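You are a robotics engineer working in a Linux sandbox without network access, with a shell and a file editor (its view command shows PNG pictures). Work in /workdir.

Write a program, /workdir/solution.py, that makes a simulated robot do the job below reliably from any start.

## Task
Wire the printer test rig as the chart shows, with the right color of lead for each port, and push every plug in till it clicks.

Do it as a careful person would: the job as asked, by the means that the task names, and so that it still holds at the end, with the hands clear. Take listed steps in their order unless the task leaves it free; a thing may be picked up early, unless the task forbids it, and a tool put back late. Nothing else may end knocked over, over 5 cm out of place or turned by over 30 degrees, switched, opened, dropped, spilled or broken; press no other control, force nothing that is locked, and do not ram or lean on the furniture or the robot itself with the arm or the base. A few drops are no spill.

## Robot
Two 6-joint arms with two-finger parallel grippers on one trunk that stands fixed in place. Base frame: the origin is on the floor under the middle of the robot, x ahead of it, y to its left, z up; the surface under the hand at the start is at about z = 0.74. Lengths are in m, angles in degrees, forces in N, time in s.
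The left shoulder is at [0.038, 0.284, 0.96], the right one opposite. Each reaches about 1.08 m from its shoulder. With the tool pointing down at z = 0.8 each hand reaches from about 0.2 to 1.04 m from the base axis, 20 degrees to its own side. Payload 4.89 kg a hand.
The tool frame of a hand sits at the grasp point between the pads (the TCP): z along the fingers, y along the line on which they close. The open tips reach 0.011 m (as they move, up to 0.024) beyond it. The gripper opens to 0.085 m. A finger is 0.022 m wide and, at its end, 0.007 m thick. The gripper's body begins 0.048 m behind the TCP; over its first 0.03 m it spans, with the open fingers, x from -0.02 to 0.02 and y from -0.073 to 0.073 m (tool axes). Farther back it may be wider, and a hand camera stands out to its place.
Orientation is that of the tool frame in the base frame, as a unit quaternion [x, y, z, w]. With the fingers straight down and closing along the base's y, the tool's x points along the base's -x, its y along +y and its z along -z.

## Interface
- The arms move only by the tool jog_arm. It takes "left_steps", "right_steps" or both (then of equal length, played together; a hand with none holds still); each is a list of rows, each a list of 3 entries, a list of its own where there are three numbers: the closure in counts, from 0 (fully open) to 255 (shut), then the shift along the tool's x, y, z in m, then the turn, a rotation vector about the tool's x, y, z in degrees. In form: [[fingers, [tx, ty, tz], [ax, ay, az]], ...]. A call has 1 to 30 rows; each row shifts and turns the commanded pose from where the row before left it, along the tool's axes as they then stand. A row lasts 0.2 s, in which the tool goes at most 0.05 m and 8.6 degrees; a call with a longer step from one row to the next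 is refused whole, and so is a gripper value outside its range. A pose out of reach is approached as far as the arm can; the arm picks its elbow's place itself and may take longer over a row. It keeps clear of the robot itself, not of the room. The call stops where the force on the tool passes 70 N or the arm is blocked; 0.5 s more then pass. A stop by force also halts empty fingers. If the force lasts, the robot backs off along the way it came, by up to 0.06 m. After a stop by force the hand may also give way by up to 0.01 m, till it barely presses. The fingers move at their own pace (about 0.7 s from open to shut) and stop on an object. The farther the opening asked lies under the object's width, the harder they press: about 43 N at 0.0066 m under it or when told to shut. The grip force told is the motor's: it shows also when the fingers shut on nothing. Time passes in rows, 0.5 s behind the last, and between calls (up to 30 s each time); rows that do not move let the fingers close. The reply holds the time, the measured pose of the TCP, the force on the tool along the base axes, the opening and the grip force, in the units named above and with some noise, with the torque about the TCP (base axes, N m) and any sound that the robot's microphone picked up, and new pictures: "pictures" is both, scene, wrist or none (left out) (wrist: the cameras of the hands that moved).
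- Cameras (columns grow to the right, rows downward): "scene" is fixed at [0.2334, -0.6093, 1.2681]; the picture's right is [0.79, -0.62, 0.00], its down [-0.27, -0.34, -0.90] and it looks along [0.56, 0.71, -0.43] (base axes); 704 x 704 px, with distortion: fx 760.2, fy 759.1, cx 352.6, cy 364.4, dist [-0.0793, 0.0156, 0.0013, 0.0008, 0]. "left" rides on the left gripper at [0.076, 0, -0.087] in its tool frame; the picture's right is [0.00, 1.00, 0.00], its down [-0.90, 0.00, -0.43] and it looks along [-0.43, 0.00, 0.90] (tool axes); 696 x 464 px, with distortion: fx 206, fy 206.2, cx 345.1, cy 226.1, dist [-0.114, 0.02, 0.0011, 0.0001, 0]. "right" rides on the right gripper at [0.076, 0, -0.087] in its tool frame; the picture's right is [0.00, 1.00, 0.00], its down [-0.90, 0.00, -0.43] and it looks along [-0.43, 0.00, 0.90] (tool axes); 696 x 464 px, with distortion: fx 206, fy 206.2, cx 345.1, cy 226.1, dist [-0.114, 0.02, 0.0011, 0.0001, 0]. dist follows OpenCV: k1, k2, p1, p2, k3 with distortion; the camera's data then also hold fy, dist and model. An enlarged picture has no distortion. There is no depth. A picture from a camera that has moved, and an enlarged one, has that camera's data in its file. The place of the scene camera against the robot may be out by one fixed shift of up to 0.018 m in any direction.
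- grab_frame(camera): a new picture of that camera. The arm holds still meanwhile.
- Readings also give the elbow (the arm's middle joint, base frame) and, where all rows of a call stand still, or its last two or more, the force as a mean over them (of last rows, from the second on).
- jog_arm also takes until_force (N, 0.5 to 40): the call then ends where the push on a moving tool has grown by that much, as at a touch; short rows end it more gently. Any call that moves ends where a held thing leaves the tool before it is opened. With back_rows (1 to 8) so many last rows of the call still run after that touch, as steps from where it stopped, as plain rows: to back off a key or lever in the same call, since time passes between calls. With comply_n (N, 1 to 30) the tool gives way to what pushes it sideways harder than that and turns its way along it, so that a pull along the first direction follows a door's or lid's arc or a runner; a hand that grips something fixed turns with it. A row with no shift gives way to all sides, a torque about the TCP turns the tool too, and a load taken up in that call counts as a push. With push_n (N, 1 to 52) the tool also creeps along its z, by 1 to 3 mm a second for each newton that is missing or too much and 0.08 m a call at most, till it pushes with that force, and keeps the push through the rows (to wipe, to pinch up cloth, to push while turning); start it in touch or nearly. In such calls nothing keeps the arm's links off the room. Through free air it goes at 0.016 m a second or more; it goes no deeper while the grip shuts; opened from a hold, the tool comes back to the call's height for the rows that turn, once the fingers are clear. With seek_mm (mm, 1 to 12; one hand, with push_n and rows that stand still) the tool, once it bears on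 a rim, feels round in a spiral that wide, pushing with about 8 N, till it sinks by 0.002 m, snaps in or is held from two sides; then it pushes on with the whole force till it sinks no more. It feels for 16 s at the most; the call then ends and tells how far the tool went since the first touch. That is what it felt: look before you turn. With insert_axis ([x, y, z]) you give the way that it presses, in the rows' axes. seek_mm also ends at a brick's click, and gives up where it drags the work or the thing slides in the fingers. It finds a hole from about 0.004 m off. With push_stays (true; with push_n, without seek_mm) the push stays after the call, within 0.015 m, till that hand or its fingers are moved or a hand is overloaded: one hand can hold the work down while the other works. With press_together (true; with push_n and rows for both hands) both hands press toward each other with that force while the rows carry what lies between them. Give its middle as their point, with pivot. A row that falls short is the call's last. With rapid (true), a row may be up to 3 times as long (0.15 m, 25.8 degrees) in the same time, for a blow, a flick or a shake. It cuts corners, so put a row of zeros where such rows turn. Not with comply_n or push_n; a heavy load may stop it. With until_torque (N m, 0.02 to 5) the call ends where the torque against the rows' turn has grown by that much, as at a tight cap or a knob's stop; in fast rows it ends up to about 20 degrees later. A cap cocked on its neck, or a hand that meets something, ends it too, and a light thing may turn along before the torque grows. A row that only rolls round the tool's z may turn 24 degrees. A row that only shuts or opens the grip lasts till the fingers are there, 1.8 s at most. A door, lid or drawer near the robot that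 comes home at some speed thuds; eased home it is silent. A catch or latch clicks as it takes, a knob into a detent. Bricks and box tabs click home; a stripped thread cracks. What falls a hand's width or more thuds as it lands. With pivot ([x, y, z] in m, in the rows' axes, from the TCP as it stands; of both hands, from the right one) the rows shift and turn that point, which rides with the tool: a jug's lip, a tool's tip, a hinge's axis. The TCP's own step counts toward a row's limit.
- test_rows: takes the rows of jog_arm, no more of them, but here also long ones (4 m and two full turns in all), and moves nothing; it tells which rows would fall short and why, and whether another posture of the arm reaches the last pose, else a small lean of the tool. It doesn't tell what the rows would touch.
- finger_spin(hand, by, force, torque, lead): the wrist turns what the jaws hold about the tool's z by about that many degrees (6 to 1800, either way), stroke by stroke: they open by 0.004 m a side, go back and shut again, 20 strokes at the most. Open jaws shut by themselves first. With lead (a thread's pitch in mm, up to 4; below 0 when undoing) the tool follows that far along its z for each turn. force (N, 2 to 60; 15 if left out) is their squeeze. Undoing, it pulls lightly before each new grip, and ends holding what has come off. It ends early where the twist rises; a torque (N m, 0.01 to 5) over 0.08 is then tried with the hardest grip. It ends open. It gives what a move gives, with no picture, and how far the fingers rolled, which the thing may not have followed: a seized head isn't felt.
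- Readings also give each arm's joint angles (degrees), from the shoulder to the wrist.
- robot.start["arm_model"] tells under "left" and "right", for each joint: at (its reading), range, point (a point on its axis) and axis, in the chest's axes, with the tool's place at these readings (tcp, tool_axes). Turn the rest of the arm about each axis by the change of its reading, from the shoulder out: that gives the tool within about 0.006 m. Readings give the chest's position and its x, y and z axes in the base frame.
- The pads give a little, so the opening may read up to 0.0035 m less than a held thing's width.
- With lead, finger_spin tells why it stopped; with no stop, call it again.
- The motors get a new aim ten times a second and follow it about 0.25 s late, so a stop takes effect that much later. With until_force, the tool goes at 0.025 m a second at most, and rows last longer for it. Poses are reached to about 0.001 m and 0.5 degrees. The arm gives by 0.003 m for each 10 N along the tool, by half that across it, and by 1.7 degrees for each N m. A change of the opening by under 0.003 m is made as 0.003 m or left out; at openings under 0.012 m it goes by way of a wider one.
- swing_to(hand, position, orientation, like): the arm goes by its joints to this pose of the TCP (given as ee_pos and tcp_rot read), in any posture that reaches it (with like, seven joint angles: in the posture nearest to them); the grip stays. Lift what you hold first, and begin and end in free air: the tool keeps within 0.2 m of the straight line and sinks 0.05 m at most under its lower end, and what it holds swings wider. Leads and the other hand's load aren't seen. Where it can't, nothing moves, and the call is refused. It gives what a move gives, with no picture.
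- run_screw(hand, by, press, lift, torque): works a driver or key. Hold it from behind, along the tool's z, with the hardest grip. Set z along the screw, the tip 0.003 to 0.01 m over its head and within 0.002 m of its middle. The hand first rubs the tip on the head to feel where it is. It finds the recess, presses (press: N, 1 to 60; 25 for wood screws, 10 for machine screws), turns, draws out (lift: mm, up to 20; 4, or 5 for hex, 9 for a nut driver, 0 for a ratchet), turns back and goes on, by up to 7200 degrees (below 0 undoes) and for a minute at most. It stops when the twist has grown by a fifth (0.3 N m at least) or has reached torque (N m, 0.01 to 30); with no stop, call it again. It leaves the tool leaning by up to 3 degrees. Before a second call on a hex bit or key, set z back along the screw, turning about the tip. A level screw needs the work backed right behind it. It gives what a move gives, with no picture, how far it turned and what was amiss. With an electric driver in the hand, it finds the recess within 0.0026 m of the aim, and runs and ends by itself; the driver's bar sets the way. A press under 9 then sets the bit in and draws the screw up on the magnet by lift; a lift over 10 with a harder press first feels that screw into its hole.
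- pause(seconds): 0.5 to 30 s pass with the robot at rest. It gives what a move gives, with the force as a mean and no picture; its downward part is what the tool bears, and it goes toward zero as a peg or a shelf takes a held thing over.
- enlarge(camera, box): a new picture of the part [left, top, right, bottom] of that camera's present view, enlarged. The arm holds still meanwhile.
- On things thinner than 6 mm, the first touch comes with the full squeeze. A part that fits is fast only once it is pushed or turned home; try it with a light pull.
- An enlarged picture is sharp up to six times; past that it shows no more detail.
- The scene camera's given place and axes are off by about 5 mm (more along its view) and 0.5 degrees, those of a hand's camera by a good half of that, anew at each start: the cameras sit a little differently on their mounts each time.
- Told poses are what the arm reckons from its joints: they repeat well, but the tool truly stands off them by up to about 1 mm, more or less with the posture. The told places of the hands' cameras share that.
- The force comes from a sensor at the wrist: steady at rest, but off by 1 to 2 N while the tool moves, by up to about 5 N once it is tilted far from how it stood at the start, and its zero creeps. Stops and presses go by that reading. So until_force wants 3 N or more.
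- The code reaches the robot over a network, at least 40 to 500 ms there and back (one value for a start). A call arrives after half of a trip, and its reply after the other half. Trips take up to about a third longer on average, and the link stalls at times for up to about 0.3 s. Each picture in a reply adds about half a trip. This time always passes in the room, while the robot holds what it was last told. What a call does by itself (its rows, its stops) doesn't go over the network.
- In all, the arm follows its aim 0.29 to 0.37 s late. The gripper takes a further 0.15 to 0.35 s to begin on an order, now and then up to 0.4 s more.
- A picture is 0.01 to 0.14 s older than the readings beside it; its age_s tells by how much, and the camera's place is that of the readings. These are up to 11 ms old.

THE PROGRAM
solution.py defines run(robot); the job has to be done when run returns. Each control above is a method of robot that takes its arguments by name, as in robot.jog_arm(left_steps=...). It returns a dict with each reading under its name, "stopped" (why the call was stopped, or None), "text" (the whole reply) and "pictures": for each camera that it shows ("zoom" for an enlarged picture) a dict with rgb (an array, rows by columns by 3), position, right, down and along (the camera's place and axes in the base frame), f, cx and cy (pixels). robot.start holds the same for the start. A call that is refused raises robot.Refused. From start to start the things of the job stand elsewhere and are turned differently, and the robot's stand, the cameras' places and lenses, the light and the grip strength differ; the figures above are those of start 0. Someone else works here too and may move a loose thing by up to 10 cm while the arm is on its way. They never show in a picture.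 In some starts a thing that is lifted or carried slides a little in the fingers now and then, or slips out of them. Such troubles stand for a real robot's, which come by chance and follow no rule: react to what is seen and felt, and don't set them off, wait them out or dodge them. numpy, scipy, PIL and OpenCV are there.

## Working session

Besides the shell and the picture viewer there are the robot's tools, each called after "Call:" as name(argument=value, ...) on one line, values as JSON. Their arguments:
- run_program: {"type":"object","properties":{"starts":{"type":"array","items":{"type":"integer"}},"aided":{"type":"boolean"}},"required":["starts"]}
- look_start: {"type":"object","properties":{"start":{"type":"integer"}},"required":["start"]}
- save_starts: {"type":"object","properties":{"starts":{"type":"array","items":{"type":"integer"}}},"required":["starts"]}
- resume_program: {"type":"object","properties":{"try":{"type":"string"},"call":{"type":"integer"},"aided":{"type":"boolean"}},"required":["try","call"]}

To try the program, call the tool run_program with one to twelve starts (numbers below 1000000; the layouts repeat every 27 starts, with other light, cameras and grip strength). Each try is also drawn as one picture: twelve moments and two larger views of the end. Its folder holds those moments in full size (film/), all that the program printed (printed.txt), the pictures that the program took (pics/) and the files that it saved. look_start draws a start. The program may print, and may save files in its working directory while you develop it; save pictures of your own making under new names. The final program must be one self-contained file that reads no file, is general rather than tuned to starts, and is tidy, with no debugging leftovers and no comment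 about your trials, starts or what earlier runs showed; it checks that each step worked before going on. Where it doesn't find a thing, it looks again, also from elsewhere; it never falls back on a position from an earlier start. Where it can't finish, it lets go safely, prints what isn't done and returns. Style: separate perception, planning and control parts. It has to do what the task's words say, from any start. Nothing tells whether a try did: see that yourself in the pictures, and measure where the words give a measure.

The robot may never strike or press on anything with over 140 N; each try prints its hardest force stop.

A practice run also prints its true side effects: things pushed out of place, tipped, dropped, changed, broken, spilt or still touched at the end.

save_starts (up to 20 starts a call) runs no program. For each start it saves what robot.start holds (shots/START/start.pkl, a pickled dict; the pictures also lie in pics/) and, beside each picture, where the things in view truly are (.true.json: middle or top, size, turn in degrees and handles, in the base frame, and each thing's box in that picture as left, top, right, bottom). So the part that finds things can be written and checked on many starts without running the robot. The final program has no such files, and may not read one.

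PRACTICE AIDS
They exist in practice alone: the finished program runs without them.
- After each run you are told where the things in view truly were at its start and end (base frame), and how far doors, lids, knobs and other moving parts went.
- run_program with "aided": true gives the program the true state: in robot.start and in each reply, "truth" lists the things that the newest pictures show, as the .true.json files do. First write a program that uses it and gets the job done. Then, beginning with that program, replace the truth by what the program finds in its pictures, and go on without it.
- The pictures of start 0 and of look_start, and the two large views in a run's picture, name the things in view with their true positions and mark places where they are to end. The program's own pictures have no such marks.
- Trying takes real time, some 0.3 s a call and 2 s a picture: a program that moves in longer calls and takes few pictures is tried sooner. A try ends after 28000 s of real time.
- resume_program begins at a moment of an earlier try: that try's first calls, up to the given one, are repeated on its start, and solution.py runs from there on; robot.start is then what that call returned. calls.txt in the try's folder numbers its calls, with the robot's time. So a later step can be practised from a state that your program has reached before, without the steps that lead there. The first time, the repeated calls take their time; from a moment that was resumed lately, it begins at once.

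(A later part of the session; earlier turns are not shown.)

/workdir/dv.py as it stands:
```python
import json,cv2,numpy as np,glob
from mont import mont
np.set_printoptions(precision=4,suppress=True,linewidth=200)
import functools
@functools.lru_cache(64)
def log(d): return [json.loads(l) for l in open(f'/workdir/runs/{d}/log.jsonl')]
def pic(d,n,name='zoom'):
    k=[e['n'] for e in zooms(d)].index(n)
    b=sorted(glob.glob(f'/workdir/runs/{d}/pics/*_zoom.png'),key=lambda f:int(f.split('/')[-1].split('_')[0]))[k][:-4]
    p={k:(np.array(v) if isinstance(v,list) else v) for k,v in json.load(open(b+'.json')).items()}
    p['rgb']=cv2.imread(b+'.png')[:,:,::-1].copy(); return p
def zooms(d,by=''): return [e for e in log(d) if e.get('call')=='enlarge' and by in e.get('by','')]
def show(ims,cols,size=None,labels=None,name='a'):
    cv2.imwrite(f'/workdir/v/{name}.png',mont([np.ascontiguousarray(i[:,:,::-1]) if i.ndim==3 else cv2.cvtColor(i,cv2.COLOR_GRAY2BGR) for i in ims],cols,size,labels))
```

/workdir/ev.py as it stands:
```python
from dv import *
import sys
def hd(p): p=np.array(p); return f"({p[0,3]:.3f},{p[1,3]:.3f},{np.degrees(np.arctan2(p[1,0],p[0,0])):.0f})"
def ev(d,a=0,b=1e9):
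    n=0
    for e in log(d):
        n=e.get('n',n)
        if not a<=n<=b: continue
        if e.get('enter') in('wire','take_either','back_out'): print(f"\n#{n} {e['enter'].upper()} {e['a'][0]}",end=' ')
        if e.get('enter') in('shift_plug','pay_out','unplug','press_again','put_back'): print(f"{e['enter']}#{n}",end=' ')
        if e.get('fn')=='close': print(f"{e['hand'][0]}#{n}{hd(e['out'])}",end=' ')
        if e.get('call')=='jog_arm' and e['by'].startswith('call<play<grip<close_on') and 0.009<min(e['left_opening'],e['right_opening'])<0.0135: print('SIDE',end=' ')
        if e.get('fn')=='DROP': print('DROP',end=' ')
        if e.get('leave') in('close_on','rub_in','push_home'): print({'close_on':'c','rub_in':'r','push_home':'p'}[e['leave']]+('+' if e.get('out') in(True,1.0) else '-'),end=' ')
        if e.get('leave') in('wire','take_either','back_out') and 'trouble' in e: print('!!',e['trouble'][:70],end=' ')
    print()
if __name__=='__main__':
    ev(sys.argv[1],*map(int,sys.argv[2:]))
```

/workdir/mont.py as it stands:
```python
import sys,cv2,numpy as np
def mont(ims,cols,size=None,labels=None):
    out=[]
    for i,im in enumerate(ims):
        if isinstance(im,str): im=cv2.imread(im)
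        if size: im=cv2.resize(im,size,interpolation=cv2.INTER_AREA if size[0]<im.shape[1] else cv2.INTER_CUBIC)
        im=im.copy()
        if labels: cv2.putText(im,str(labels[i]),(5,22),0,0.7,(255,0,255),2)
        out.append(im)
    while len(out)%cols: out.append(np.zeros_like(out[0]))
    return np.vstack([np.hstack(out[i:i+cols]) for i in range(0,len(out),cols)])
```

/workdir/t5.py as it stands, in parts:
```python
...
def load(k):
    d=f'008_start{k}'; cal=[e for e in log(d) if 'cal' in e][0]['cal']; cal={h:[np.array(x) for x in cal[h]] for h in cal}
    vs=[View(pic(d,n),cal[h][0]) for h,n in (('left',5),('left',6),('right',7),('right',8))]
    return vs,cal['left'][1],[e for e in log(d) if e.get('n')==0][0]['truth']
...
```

```bash
cd /workdir; for s in 1 3 5 6; do echo "=== $s"; python ev.py 017_start$s; done; ls runs/017_start1 runs/017_start1/film
```

```text
=== 1

#30 WIRE white l#33(0.680,0.394,90) c+ r#40(0.689,-0.093,-90) c+ DROP !! a plug slipped from the left hand 
#49 BACK_OUT white 
#51 WIRE white pay_out#51 l#62(0.665,0.332,87) c+ r+ p+ DROP !! a plug slipped from the right hand 
#80 BACK_OUT white unplug#84 
#89 WIRE white pay_out#89 r#99(0.682,-0.101,-171) shift_plug#99 SIDE c+ r#109(0.734,-0.036,-92) shift_plug#109 !! there is no room to take the white plug 
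#109 BACK_OUT white 
#110 WIRE white pay_out#110 r#120(0.687,-0.118,-158) shift_plug#120 SIDE c+ r#130(0.730,-0.114,-87) shift_plug#130 !! there is no room to take the white plug 
#130 BACK_OUT white put_back#131 
#144 WIRE yellow l#147(0.616,0.372,93) c+ r#154(0.641,-0.114,-88) shift_plug#154 c+ r#164(0.624,-0.114,-88) c+ r+ p+ r+ p+ 
#193 WIRE red l#196(0.723,0.240,88) c+ r#203(0.714,-0.246,-93) c+ r+ p+ !! forced failure 
#217 BACK_OUT red unplug#219 
#224 WIRE red r+ p+ r+ p+ 
#249 WIRE green l#252(0.758,0.270,85) shift_plug#252 c+ l#262(0.739,0.271,90) c+ r#269(0.747,-0.216,-92) shift_plug#269 c+ r#279(0.740,-0.216,-90) c+ r+ p+ DROP !! a plug slipped from the right hand 
#296 BACK_OUT green unplug#299 
#304 WIRE green pay_out#304 r#314(0.700,-0.260,-99) c+ DROP !! a plug slipped from the left hand 
#322 BACK_OUT green 
#323 WIRE green pay_out#323 l#333(0.711,0.185,-3) shift_plug#333 SIDE c+ l#343(0.708,0.195,20) shift_plug#343 SIDE c+ l#353(0.709,0.187,32) shift_plug#353 SIDE c+ l#363(0.717,0.190,32) shift_plug#363 SIDE c+ l#373(0.724,0.188,28) shift_plug#373 SIDE c+ l#383(0.719,0.185,28) shift_plug#383 SIDE c+ !! the green plug could not be grasped 
#390 BACK_OUT green 
#392 WIRE green pay_out#392 l#402(0.708,0.200,15) shift_plug#402 SIDE c+ l#412(0.712,0.193,40) shift_plug#412 SIDE c+ l#422(0.728,0.193,35) shift_plug#422 SIDE c+ l#432(0.737,0.190,30) shift_plug#432 SIDE c+ l#442(0.744,0.188,27) shift_plug#442 SIDE c+ l#452(0.757,0.186,28) shift_plug#452 SIDE c+ !! the green plug could not be grasped 
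#459 BACK_OUT green put_back#461 
#474 WIRE blue l#477(0.671,0.256,85) shift_plug#477 c+ l#487(0.659,0.256,90) c+ r#494(0.636,-0.229,-99) c+ r+ p+ r+ p+ 
#523 WIRE green l#526(0.752,0.181,21) shift_plug#526 SIDE c+ l#536(0.754,0.175,40) shift_plug#536 SIDE c+ l#546(0.758,0.168,38) shift_plug#546 SIDE c+ l#556(0.754,0.163,39) shift_plug#556 SIDE c+ l#566(0.757,0.157,39) shift_plug#566 SIDE c+ l#576(0.753,0.152,40) shift_plug#576 SIDE c+ !! the green plug could not be grasped 
#583 BACK_OUT green 
#593 WIRE white l#596(0.689,0.320,123) SIDE c+ r#603(0.665,-0.106,-153) shift_plug#603 SIDE c+ r#613(0.656,-0.103,-152) SIDE c+ put_back#617 pay_out#622 l#632(0.664,0.267,81) SIDE c+ put_back#636 pay_out#641 r#651(0.766,-0.156,-90) shift_plug#651 !! there is no room to take the white plug 
#651 BACK_OUT white 
#652 WIRE white pay_out#652 r#662(0.669,-0.117,-155) shift_plug#662 SIDE c+ r#672(0.663,-0.115,-125) SIDE c+ put_back#676 pay_out#681 r#691(0.765,-0.156,-92) shift_plug#691 !! there is no room to take the white plug 
#691 BACK_OUT white 
#692 WIRE white pay_out#692 r#702(0.670,-0.123,-145) shift_plug#702 SIDE c+ r#712(0.666,-0.124,-117) SIDE c+ put_back#716 pay_out#721 r#731(0.663,-0.079,-156) shift_plug#731 SIDE c+ r#741(0.649,-0.072,-153) shift_plug#741 SIDE c+ r#751(0.637,-0.067,-155) shift_plug#751 SIDE c+ r#761(0.626,-0.063,-156) SIDE c+ put_back#765 pay_out#770 r#780(0.673,-0.134,-145) SIDE c+ !! a plug keeps lying on its side 
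#784 BACK_OUT white 
#784 WIRE white put_back#784 pay_out#789 r#799(0.678,-0.137,-144) SIDE c+ put_back#803 pay_out#808 r#818(0.674,-0.079,-150) shift_plug#818 SIDE c+ r#828(0.662,-0.072,-150) shift_plug#828 SIDE c+ r#838(0.651,-0.067,-148) shift_plug#838 SIDE c+ r#848(0.640,-0.064,-150) shift_plug#848 SIDE c+ r#858(0.628,-0.061,-153) SIDE c+ put_back#862 pay_out#867 r#877(0.689,-0.125,-138) shift_plug#877 SIDE c+ r#887(0.686,-0.125,-110) SIDE c+ !! a plug keeps lying on its side 
#891 BACK_OUT white put_back#891 put_back#896 
=== 3

#30 WIRE red l#33(0.792,0.164,84) shift_plug#33 c+ l#43(0.798,0.149,84) c+ r#50(0.765,-0.337,-93) c+ DROP !! a plug slipped from the left hand 
#59 BACK_OUT red 
#61 WIRE red pay_out#61 l#71(0.759,0.176,81) shift_plug#71 c+ l#81(0.798,0.148,79) c+ r- r+ p+ DROP !! a plug slipped from the right hand 
#102 BACK_OUT red unplug#106 
#111 WIRE red pay_out#111 r#120(0.704,-0.200,123) shift_plug#120 SIDE c+ r#130(0.643,-0.195,168) SIDE c+ put_back#134 pay_out#139 !! the red plug is not where it was 
#148 BACK_OUT red 
#149 WIRE red pay_out#149 r#158(0.780,-0.236,-147) shift_plug#158 SIDE c+ r#168(0.782,-0.284,-117) shift_plug#168 SIDE c+ r#178(0.778,-0.288,-108) SIDE c+ put_back#182 pay_out#187 !! the red plug is not where it was 
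#196 BACK_OUT red put_back#197 
#210 WIRE yellow l#213(0.694,0.227,90) c+ r#220(0.757,-0.245,-69) c+ r+ p+ r+ p+ 
#249 WIRE blue l#252(0.708,0.150,88) c+ r#259(0.694,-0.338,-93) c+ r+ p+ !! forced failure 
#273 BACK_OUT blue unplug#275 
#280 WIRE blue r+ p+ r- r+ p+ 
#307 WIRE white l#310(0.800,0.271,79) c+ !! a move was cut short (stopped in row 6 (left hand): the held thing lef 
#314 BACK_OUT white 
#324 WIRE white r#327(0.755,-0.197,-87) c+ l#334(0.801,0.279,75) c+ r+ p+ DROP !! a plug slipped from the right hand 
#351 BACK_OUT white unplug#354 
#359 WIRE white pay_out#359 !! the white plug is not where it was 
#369 BACK_OUT white 
#370 WIRE white pay_out#370 r#380(0.715,-0.226,-51) SIDE c+ put_back#384 pay_out#389 r#399(0.734,-0.172,-141) shift_plug#399 c- r#407(0.733,-0.173,-141) shift_plug#407 c- r#415(0.733,-0.172,-141) shift_plug#415 c- r#423(0.732,-0.172,-141) shift_plug#423 c- r#431(0.732,-0.171,-142) shift_plug#431 c- r#439(0.732,-0.171,-142) shift_plug#439 c- !! the white plug could not be grasped 
#444 BACK_OUT white 
#446 WIRE white pay_out#446 r#456(0.708,-0.225,-50) SIDE c+ put_back#460 pay_out#465 r#475(0.737,-0.180,-141) shift_plug#475 c- r#483(0.737,-0.181,-141) shift_plug#483 c- r#491(0.736,-0.180,-141) shift_plug#491 c- r#499(0.736,-0.179,-142) shift_plug#499 c- r#507(0.736,-0.178,-144) shift_plug#507 c- r#515(0.735,-0.177,-147) shift_plug#515 c- !! the white plug could not be grasped 
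#520 BACK_OUT white put_back#522 
#535 WIRE green l#538(0.835,0.273,84) shift_plug#538 c+ l#548(0.787,0.273,90) c+ r#555(0.798,-0.227,-102) c+ DROP !! a plug slipped from the left hand 
#563 BACK_OUT green 
#564 WIRE green pay_out#564 l#574(0.757,0.165,48) shift_plug#574 SIDE c+ l#584(0.757,0.165,42) shift_plug#584 SIDE c+ l#594(0.767,0.167,52) SIDE c+ put_back#598 pay_out#603 l#613(0.796,0.137,133) shift_plug#613 c- l#621(0.796,0.137,132) shift_plug#621 SIDE c+ l#631(0.789,0.136,130) shift_plug#631 SIDE c+ l#641(0.782,0.134,130) shift_plug#641 SIDE c+ l#651(0.774,0.133,132) shift_plug#651 SIDE c+ l#661(0.765,0.132,135) shift_plug#661 SIDE c+ !! the green plug could not be grasped 
#668 BACK_OUT green 
#670 WIRE green pay_out#670 l#680(0.761,0.190,55) shift_plug#680 SIDE c+ l#690(0.775,0.186,40) shift_plug#690 SIDE c+ l#700(0.779,0.190,43) shift_plug#700 SIDE c+ l#710(0.776,0.194,47) SIDE c+ put_back#714 pay_out#719 l#729(0.798,0.135,133) shift_plug#729 c- l#737(0.798,0.136,132) shift_plug#737 c- l#745(0.797,0.135,132) shift_plug#745 SIDE c+ l#755(0.793,0.134,130) shift_plug#755 SIDE c+ l#765(0.784,0.134,132) shift_plug#765 SIDE c+ l#775(0.775,0.132,130) shift_plug#775 SIDE c+ !! the green plug could not be grasped 
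#782 BACK_OUT green 
#784 WIRE green pay_out#784 l#794(0.761,0.165,45) SIDE c+ put_back#798 pay_out#803 l#813(0.796,0.136,133) shift_plug#813 c- l#821(0.796,0.136,133) shift_plug#821 SIDE c+ l#831(0.788,0.137,128) shift_plug#831 SIDE c+ l#841(0.783,0.136,128) shift_plug#841 SIDE c+ l#851(0.782,0.130,137) shift_plug#851 SIDE c+ l#861(0.773,0.130,130) shift_plug#861 SIDE c+ !! the green plug could not be grasped 
#868 BACK_OUT green put_back#870 
=== 5

#30 WIRE yellow l#33(0.657,0.299,87) c+ r#40(0.646,-0.188,-93) shift_plug#40 c+ r#50(0.658,-0.182,-85) shift_plug#50 c+ r#60(0.663,-0.173,-75) shift_plug#60 c+ r#70(0.662,-0.176,-73) shift_plug#70 c+ r#80(0.658,-0.179,-76) shift_plug#80 c+ r#90(0.663,-0.170,-70) c+ DROP !! a plug slipped from the left hand 
#99 BACK_OUT yellow 
#101 WIRE yellow pay_out#101 l#111(0.628,0.194,88) c+ r+ p+ DROP !! a plug slipped from the right hand 
#129 BACK_OUT yellow unplug#133 
#138 WIRE yellow pay_out#138 !! the yellow plug is not where it was 
#148 BACK_OUT yellow 
#149 WIRE yellow pay_out#149 r#159(0.649,-0.266,-39) shift_plug#159 c+ r#169(0.665,-0.261,-43) shift_plug#169 c+ r#179(0.676,-0.259,-48) c+ r+ p+ r- r- r- r+ p- press_again#209 !! a plug did not stay in its socket 
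#214 BACK_OUT yellow unplug#218 put_back#223 
#236 WIRE white l#239(0.715,0.278,85) c+ !! a move was cut short (stopped in row 5 (left hand): the held thing lef 
#243 BACK_OUT white 
#253 WIRE blue l#256(0.670,0.124,84) shift_plug#256 c+ l#266(0.646,0.064,92) shift_plug#266 c+ l#276(0.659,0.080,102) c+ r#283(0.769,-0.382,-72) c- r#289(0.769,-0.381,-72) c- r#295(0.769,-0.381,-72) shift_plug#295 c- r#301(0.769,-0.381,-72) c+ r+ p+ !! forced failure 
#315 BACK_OUT blue unplug#317 
#322 WIRE blue r+ p+ r+ p+ 
#347 WIRE red l#350(0.731,0.156,82) c+ r#357(0.699,-0.324,-95) c+ r+ p+ DROP !! a plug slipped from the right hand 
#374 BACK_OUT red unplug#377 
#382 WIRE red pay_out#382 r#392(0.682,-0.224,9) shift_plug#392 SIDE c+ r#402(0.709,-0.248,-147) shift_plug#402 SIDE c+ r#412(0.702,-0.250,-129) SIDE c+ put_back#416 pay_out#421 r#431(0.720,-0.224,-158) shift_plug#431 SIDE c+ r#441(0.698,-0.224,-152) shift_plug#441 SIDE c+ r#451(0.680,-0.220,-155) shift_plug#451 SIDE c+ r#461(0.663,-0.217,-160) SIDE c+ put_back#465 pay_out#470 r#480(0.685,-0.258,-25) shift_plug#480 SIDE c+ r#490(0.679,-0.264,-35) shift_plug#490 SIDE c+ r#500(0.676,-0.267,-38) shift_plug#500 SIDE c+ r#510(0.674,-0.270,-40) shift_plug#510 SIDE c+ r#520(0.673,-0.273,-42) shift_plug#520 SIDE c+ r#530(0.674,-0.274,-40) shift_plug#530 SIDE c+ !! the red plug could not be grasped 
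#537 BACK_OUT red 
#539 WIRE red pay_out#539 r#549(0.686,-0.261,-30) shift_plug#549 SIDE c+ r#559(0.710,-0.269,-148) shift_plug#559 SIDE c+ r#569(0.696,-0.267,-122) SIDE c+ put_back#573 pay_out#578 r#588(0.718,-0.231,-152) shift_plug#588 SIDE c+ r#598(0.705,-0.227,-142) shift_plug#598 SIDE c+ r#608(0.692,-0.225,-153) shift_plug#608 SIDE c+ r#618(0.675,-0.222,-155) SIDE c+ put_back#622 pay_out#627 r#637(0.686,-0.262,-30) shift_plug#637 SIDE c+ r#647(0.681,-0.268,-36) shift_plug#647 SIDE c+ r#657(0.679,-0.271,-39) shift_plug#657 SIDE c+ r#667(0.678,-0.273,-40) shift_plug#667 SIDE c+ r#677(0.678,-0.275,-40) shift_plug#677 SIDE c+ r#687(0.685,-0.279,-43) shift_plug#687 SIDE c+ !! the red plug could not be grasped 
#694 BACK_OUT red 
#696 WIRE red pay_out#696 r#706(0.688,-0.265,-30) shift_plug#706 SIDE c+ r#716(0.710,-0.274,-145) shift_plug#716 SIDE c+ r#726(0.697,-0.272,-123) SIDE c+ put_back#730 pay_out#735 r#745(0.717,-0.233,-153) shift_plug#745 SIDE c+ r#755(0.700,-0.229,-147) shift_plug#755 SIDE c+ r#765(0.681,-0.226,-152) shift_plug#765 SIDE c+ r#775(0.665,-0.224,-150) SIDE c+ put_back#779 pay_out#784 r#794(0.691,-0.267,-32) shift_plug#794 SIDE c+ r#804(0.686,-0.270,-35) shift_plug#804 SIDE c+ r#814(0.683,-0.273,-39) shift_plug#814 SIDE c+ r#824(0.683,-0.274,-39) shift_plug#824 SIDE c+ r#834(0.681,-0.274,-39) shift_plug#834 SIDE c+ r#844(0.680,-0.276,-40) shift_plug#844 SIDE c+ !! the red plug could not be grasped 
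#851 BACK_OUT red put_back#853 
#866 WIRE green l#869(0.759,0.208,87) shift_plug#869 !! there is no room to take the green plug 
#869 BACK_OUT green 
#878 WIRE white r#881(0.618,-0.044,168) c+ l#888(0.729,0.224,117) shift_plug#888 c- l#896(0.734,0.227,108) shift_plug#896 SIDE c+ l#906(0.717,0.246,99) SIDE c+ put_back#910 pay_out#915 !! the white plug is not where it was 
#925 BACK_OUT white 
#926 WIRE white pay_out#926 !! the white plug is not where it was 
#936 BACK_OUT white 
#937 WIRE white pay_out#937 !! the white plug is not where it was 
#947 BACK_OUT white 
#948 WIRE white pay_out#948 !! the white plug is not where it was 
#958 BACK_OUT white put_back#959 
=== 6

#30 WIRE yellow l#33(0.615,0.305,93) c+ r#40(0.642,-0.180,-88) c+ DROP !! a plug slipped from the left hand 
#49 BACK_OUT yellow 
#51 WIRE yellow pay_out#51 l#62(0.660,0.318,90) c+ !! a move was cut short (stopped in row 9 (left hand): the held thing lef 
#66 BACK_OUT yellow 
#67 WIRE yellow pay_out#67 l#77(0.655,0.316,92) c+ r+ p+ DROP !! a plug slipped from the right hand 
#95 BACK_OUT yellow unplug#99 
#104 WIRE yellow pay_out#104 !! the yellow plug is not where it was 
#114 BACK_OUT yellow put_back#115 
#128 WIRE white l#131(0.685,0.369,92) c+ r#138(0.705,-0.117,-87) shift_plug#138 c+ r#148(0.645,-0.103,-98) shift_plug#148 c+ r#158(0.600,-0.092,-110) c+ r+ p+ r+ p+ 
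#187 WIRE blue l#190(0.678,0.220,88) c+ r#197(0.692,-0.266,-95) c+ r+ p+ !! forced failure 
#211 BACK_OUT blue unplug#213 
#218 WIRE blue r+ p+ r+ p+ 
#243 WIRE red l#246(0.720,0.237,95) shift_plug#246 c+ l#256(0.713,0.223,92) c+ r#263(0.731,-0.264,-95) c+ !! a move was cut short (stopped in row 6 (right hand): the held thing le 
#267 BACK_OUT red 
#269 WIRE red pay_out#269 r#279(0.697,-0.247,-92) c+ r+ p+ DROP !! a plug slipped from the right hand 
#296 BACK_OUT red unplug#299 
#304 WIRE red pay_out#304 r#314(0.665,-0.243,-102) c+ DROP !! a plug slipped from the left hand 
#322 BACK_OUT red 
#323 WIRE red pay_out#323 l#333(0.668,0.191,-15) shift_plug#333 SIDE c+ l#343(0.679,0.207,28) shift_plug#343 SIDE c+ l#353(0.692,0.210,24) shift_plug#353 SIDE c+ l#363(0.696,0.213,62) SIDE c+ put_back#367 pay_out#372 l#382(0.717,0.164,144) shift_plug#382 SIDE c+ l#392(0.722,0.161,130) shift_plug#392 SIDE c+ l#402(0.712,0.159,125) SIDE c+ put_back#406 pay_out#411 l#421(0.680,0.216,22) shift_plug#421 SIDE c+ l#431(0.683,0.216,66) SIDE c+ !! a plug keeps lying on its side 
#435 BACK_OUT red put_back#435 put_back#440 
#453 WIRE green l#456(0.738,0.294,93) c+ r#463(0.757,-0.193,-85) shift_plug#463 c+ r#473(0.743,-0.190,-92) c+ r+ p+ r+ p+ 
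#502 WIRE red l#505(0.698,0.237,57) SIDE c+ r#512(0.697,-0.190,-126) SIDE c+ put_back#516 pay_out#521 l#531(0.678,0.197,15) shift_plug#531 SIDE c+ l#541(0.687,0.198,40) shift_plug#541 SIDE c+ l#551(0.686,0.197,39) shift_plug#551 SIDE c+ l#561(0.682,0.199,40) shift_plug#561 SIDE c+ l#571(0.683,0.197,42) shift_plug#571 SIDE c+ l#581(0.688,0.197,45) SIDE c+ put_back#585 pay_out#590 l#600(0.700,0.175,98) c+ r- r- r+ p- press_again#619 !! a plug did not stay in its socket 
#624 BACK_OUT red 
#626 WIRE red pay_out#626 l#636(0.723,0.219,36) shift_plug#636 SIDE c+ l#646(0.725,0.218,68) SIDE c+ put_back#650 pay_out#655 l#665(0.685,0.192,105) c+ r- r- r+ p- press_again#684 !! a plug did not stay in its socket 
#689 BACK_OUT red 
#691 WIRE red pay_out#691 l#701(0.677,0.224,45) SIDE c+ put_back#705 pay_out#710 l#720(0.685,0.193,102) c+ DROP !! a plug slipped from the left hand 
#729 BACK_OUT red 
#731 WIRE red pay_out#731 l#741(0.689,0.229,47) SIDE c+ put_back#745 pay_out#750 l#760(0.688,0.194,102) c+ r- r- r+ p- press_again#779 p- r- r- r+ p- press_again#803 !! a plug did not stay in its socket 
#808 BACK_OUT red unplug#812 
runs/017_start1:
calls.txt
film
film.png
log.jsonl
pics
printed.txt
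solution.py

runs/017_start1/film:
00_0s.png
01_49s.png
02_108s.png
03_184s.png
04_288s.png
05_441s.png
06_681s.png
07_842s.png
08_1040s.png
09_1284s.png
10_1585s.png
11_1898s.png
```

```bash
cd /workdir; cat > slips.py <<'E'
from dv import *
import sys
for d in sys.argv[1:]:
    L=log(d); calls=[e for e in L if 'time' in e]
    for i,e in enumerate(calls):
        if 'left the tool' in str(e.get('stopped')):
            print(d,e['n'],e['by'][:70],e['args'],e['stopped'][:60])
            for p in calls[i-2:i+2]:
                print('   ',p['n'],p['time'],p['call'],'L',np.round(p['left_ee_pos'],3),p['left_opening'],'R',np.round(p['right_ee_pos'],3),p['right_opening'],p.get('heard'))
E
python slips.py 013_start0 013_start2 013_start4 013_start9 014_start0 014_start2 014_start4 014_start9 015_start0 016_start2 017_start1 017_start3 017_start5 017_start6
python - <<'E'
import pickle
st=pickle.load(open('/workdir/shots/0/start.pkl','rb'))
print(st['arm_model']['left']['range'], st['arm_model']['right']['range'])
print(st['arm_model']['left']['at'])
E
```

```text
013_start9 198 play<move<carry<wire<g<work {'left_steps': 20, 'right_steps': 20} stopped in row 14 (right hand): the held thing left the tool
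    195 290.4 jog_arm L [0.782 0.2   0.847] 0.016 R [ 0.787 -0.204  0.768] 0.016 None
    197 293.1 jog_arm L [0.782 0.2   0.847] 0.016 R [ 0.787 -0.164  0.847] 0.016 None
    198 296.8 jog_arm L [0.731 0.336 0.951] 0.016 R [0.732 0.049 0.951] 0.0 thud
    199 297.9 pause L [0.731 0.335 0.951] 0.016 R [0.733 0.049 0.951] 0.0 None
014_start9 122 call<play<move<carry<take<g<take_both<wire<g<work {'right_steps': 9} stopped in row 6 (right hand): the held thing left the tool;
    120 196.3 jog_arm L [0.683 0.176 0.846] 0.016 R [ 0.678 -0.241  0.766] 0.0227 None
    121 197.7 jog_arm L [0.683 0.176 0.846] 0.016 R [ 0.678 -0.241  0.766] 0.016 None
    122 199.3 jog_arm L [0.683 0.177 0.846] 0.016 R [ 0.679 -0.217  0.825] 0.0 None
    123 200.9 jog_arm L [0.683 0.177 0.846] 0.016 R [ 0.679 -0.217  0.825] 0.0227 None
017_start3 314 call<play<move<carry<take<g<take_up<gather<wire<g<attempt<work {'left_steps': 9} stopped in row 6 (left hand): the held thing left the tool; 
    312 612.6 jog_arm L [0.796 0.249 0.766] 0.0238 R [ 0.784 -0.23   1.02 ] 0.0238 None
    313 614.1 jog_arm L [0.796 0.249 0.766] 0.0158 R [ 0.784 -0.23   1.02 ] 0.0238 None
    314 615.6 jog_arm L [0.792 0.225 0.825] 0.0 R [ 0.784 -0.231  1.02 ] 0.0238 None
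    315 616.8 jog_arm L [0.792 0.225 0.825] 0.0227 R [ 0.784 -0.23   1.02 ] 0.0238 None
017_start5 243 call<play<move<carry<take<g<take_up<gather<wire<g<attempt<work {'left_steps': 9} stopped in row 5 (left hand): the held thing left the tool; 
    241 461.6 jog_arm L [0.714 0.255 0.766] 0.0242 R [ 0.734 -0.23   1.02 ] 0.0226 None
    242 462.9 jog_arm L [0.714 0.255 0.766] 0.016 R [ 0.734 -0.23   1.02 ] 0.0226 None
    243 464.6 jog_arm L [0.713 0.235 0.82 ] 0.0 R [ 0.734 -0.229  1.02 ] 0.0226 None
    244 466.2 jog_arm L [0.713 0.235 0.82 ] 0.0226 R [ 0.734 -0.229  1.02 ] 0.0226 None
017_start6 66 call<play<move<carry<take<g<gather<wire<g<attempt<work {'left_steps': 9} stopped in row 9 (left hand): the held thing left the tool; 
    64 108.2 jog_arm L [0.66  0.296 0.766] 0.0228 R [ 0.655 -0.107  0.846] 0.0159 None
    65 109.6 jog_arm L [0.66  0.296 0.766] 0.0159 R [ 0.655 -0.107  0.846] 0.0159 None
    66 112.1 jog_arm L [0.66  0.255 0.846] 0.0 R [ 0.655 -0.107  0.846] 0.0159 None
    67 113.5 jog_arm L [0.66  0.255 0.846] 0.0228 R [ 0.655 -0.107  0.846] 0.0159 None
017_start6 267 call<play<move<carry<take<g<take_up<gather<wire<g<attempt<work {'right_steps': 9} stopped in row 6 (right hand): the held thing left the tool;
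    265 499.1 jog_arm L [0.715 0.16  0.847] 0.0159 R [ 0.733 -0.241  0.766] 0.0228 None
    266 500.9 jog_arm L [0.715 0.16  0.847] 0.0159 R [ 0.733 -0.241  0.766] 0.0159 None
    267 502.7 jog_arm L [0.715 0.16  0.847] 0.0159 R [ 0.734 -0.216  0.824] 0.0 None
    268 504.0 jog_arm L [0.715 0.16  0.847] 0.0159 R [ 0.734 -0.216  0.825] 0.0228 None
[[-170.0, 170.0], [-95.0, 112.0], [0.0, 0.0], [2.0, 164.0], [-66.0, 273.0], [-170.0, 170.0], [-175.0, 175.0]] [[-170.0, 170.0], [-95.0, 112.0], [0.0, 0.0], [2.0, 164.0], [-66.0, 273.0], [-170.0, 170.0], [-175.0, 175.0]]
[9.29, 0.11, 0.0, 98.65, 98.77, 90.0, 9.3]
```

```bash
cd /workdir; python - <<'E'
from dv import *
d='017_start6'
z=[e for e in zooms(d) if 595<e['n']<690]
print([(e['n'],e['by'][:40]) for e in z])
show([pic(d,e['n'])['rgb'] for e in z[:6]],3,(520,350),[str(e['n']) for e in z[:6]])
E
```

```text
[(600, 'call<look<look_closely<take<g<gather<wir'), (608, 'call<look<find_hole<insert<g<wire<g<atte'), (636, 'call<look<look_closely<take<g<gather<wir'), (646, 'call<look<look_closely<take<g<gather<wir'), (665, 'call<look<look_closely<take<g<gather<wir'), (673, 'call<look<find_hole<insert<g<wire<g<atte')]
```

View /workdir/v/a.png

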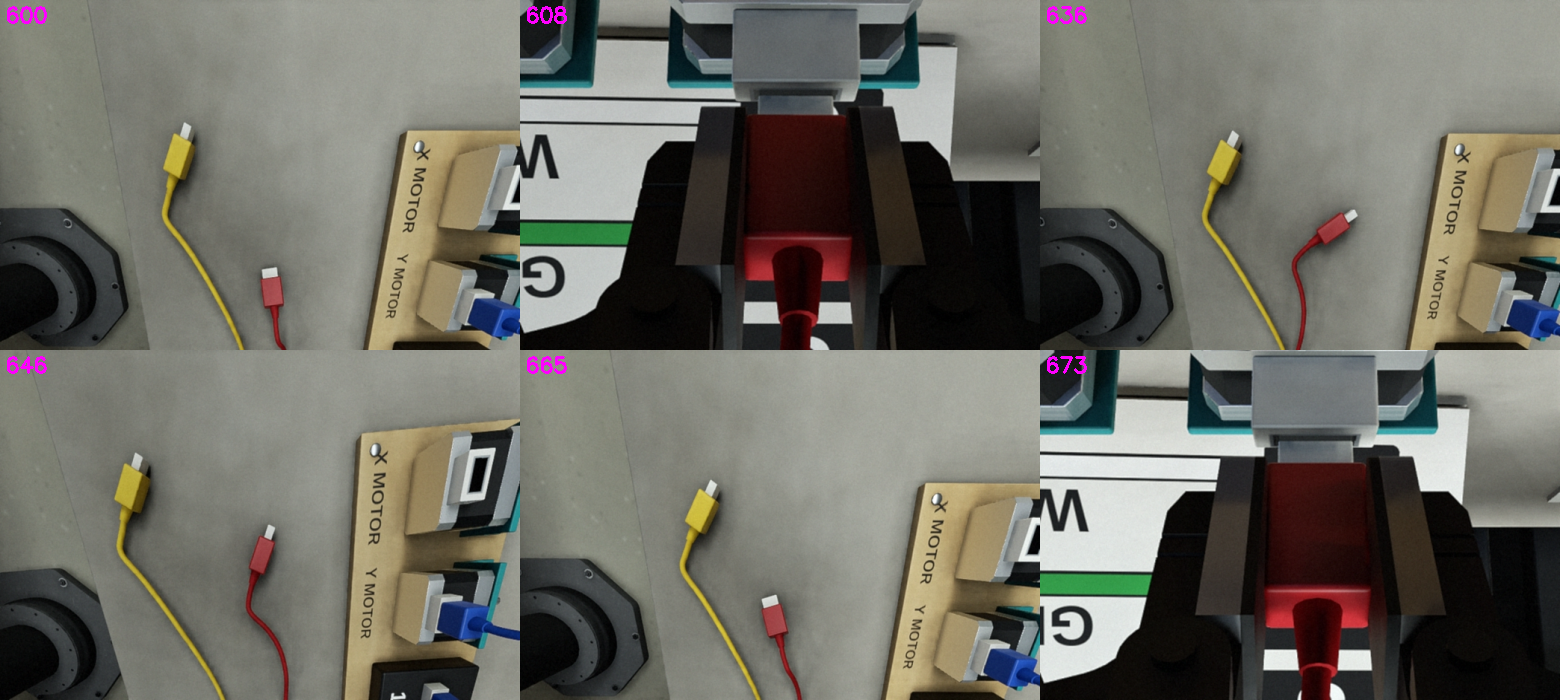

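```bash
cd /workdir; python - <<'E'
from dv import *
c=[('017_start3',148),('017_start3',196),('017_start3',369),('017_start5',148),('017_start5',925),('017_start6',114),('017_start1',109),('017_start3',399),('017_start5',869)]
show([pic(d,n)['rgb'] for d,n in c],3,(520,350),[d[-1]+':'+str(n) for d,n in c])
E
```

```text
(no output)
```

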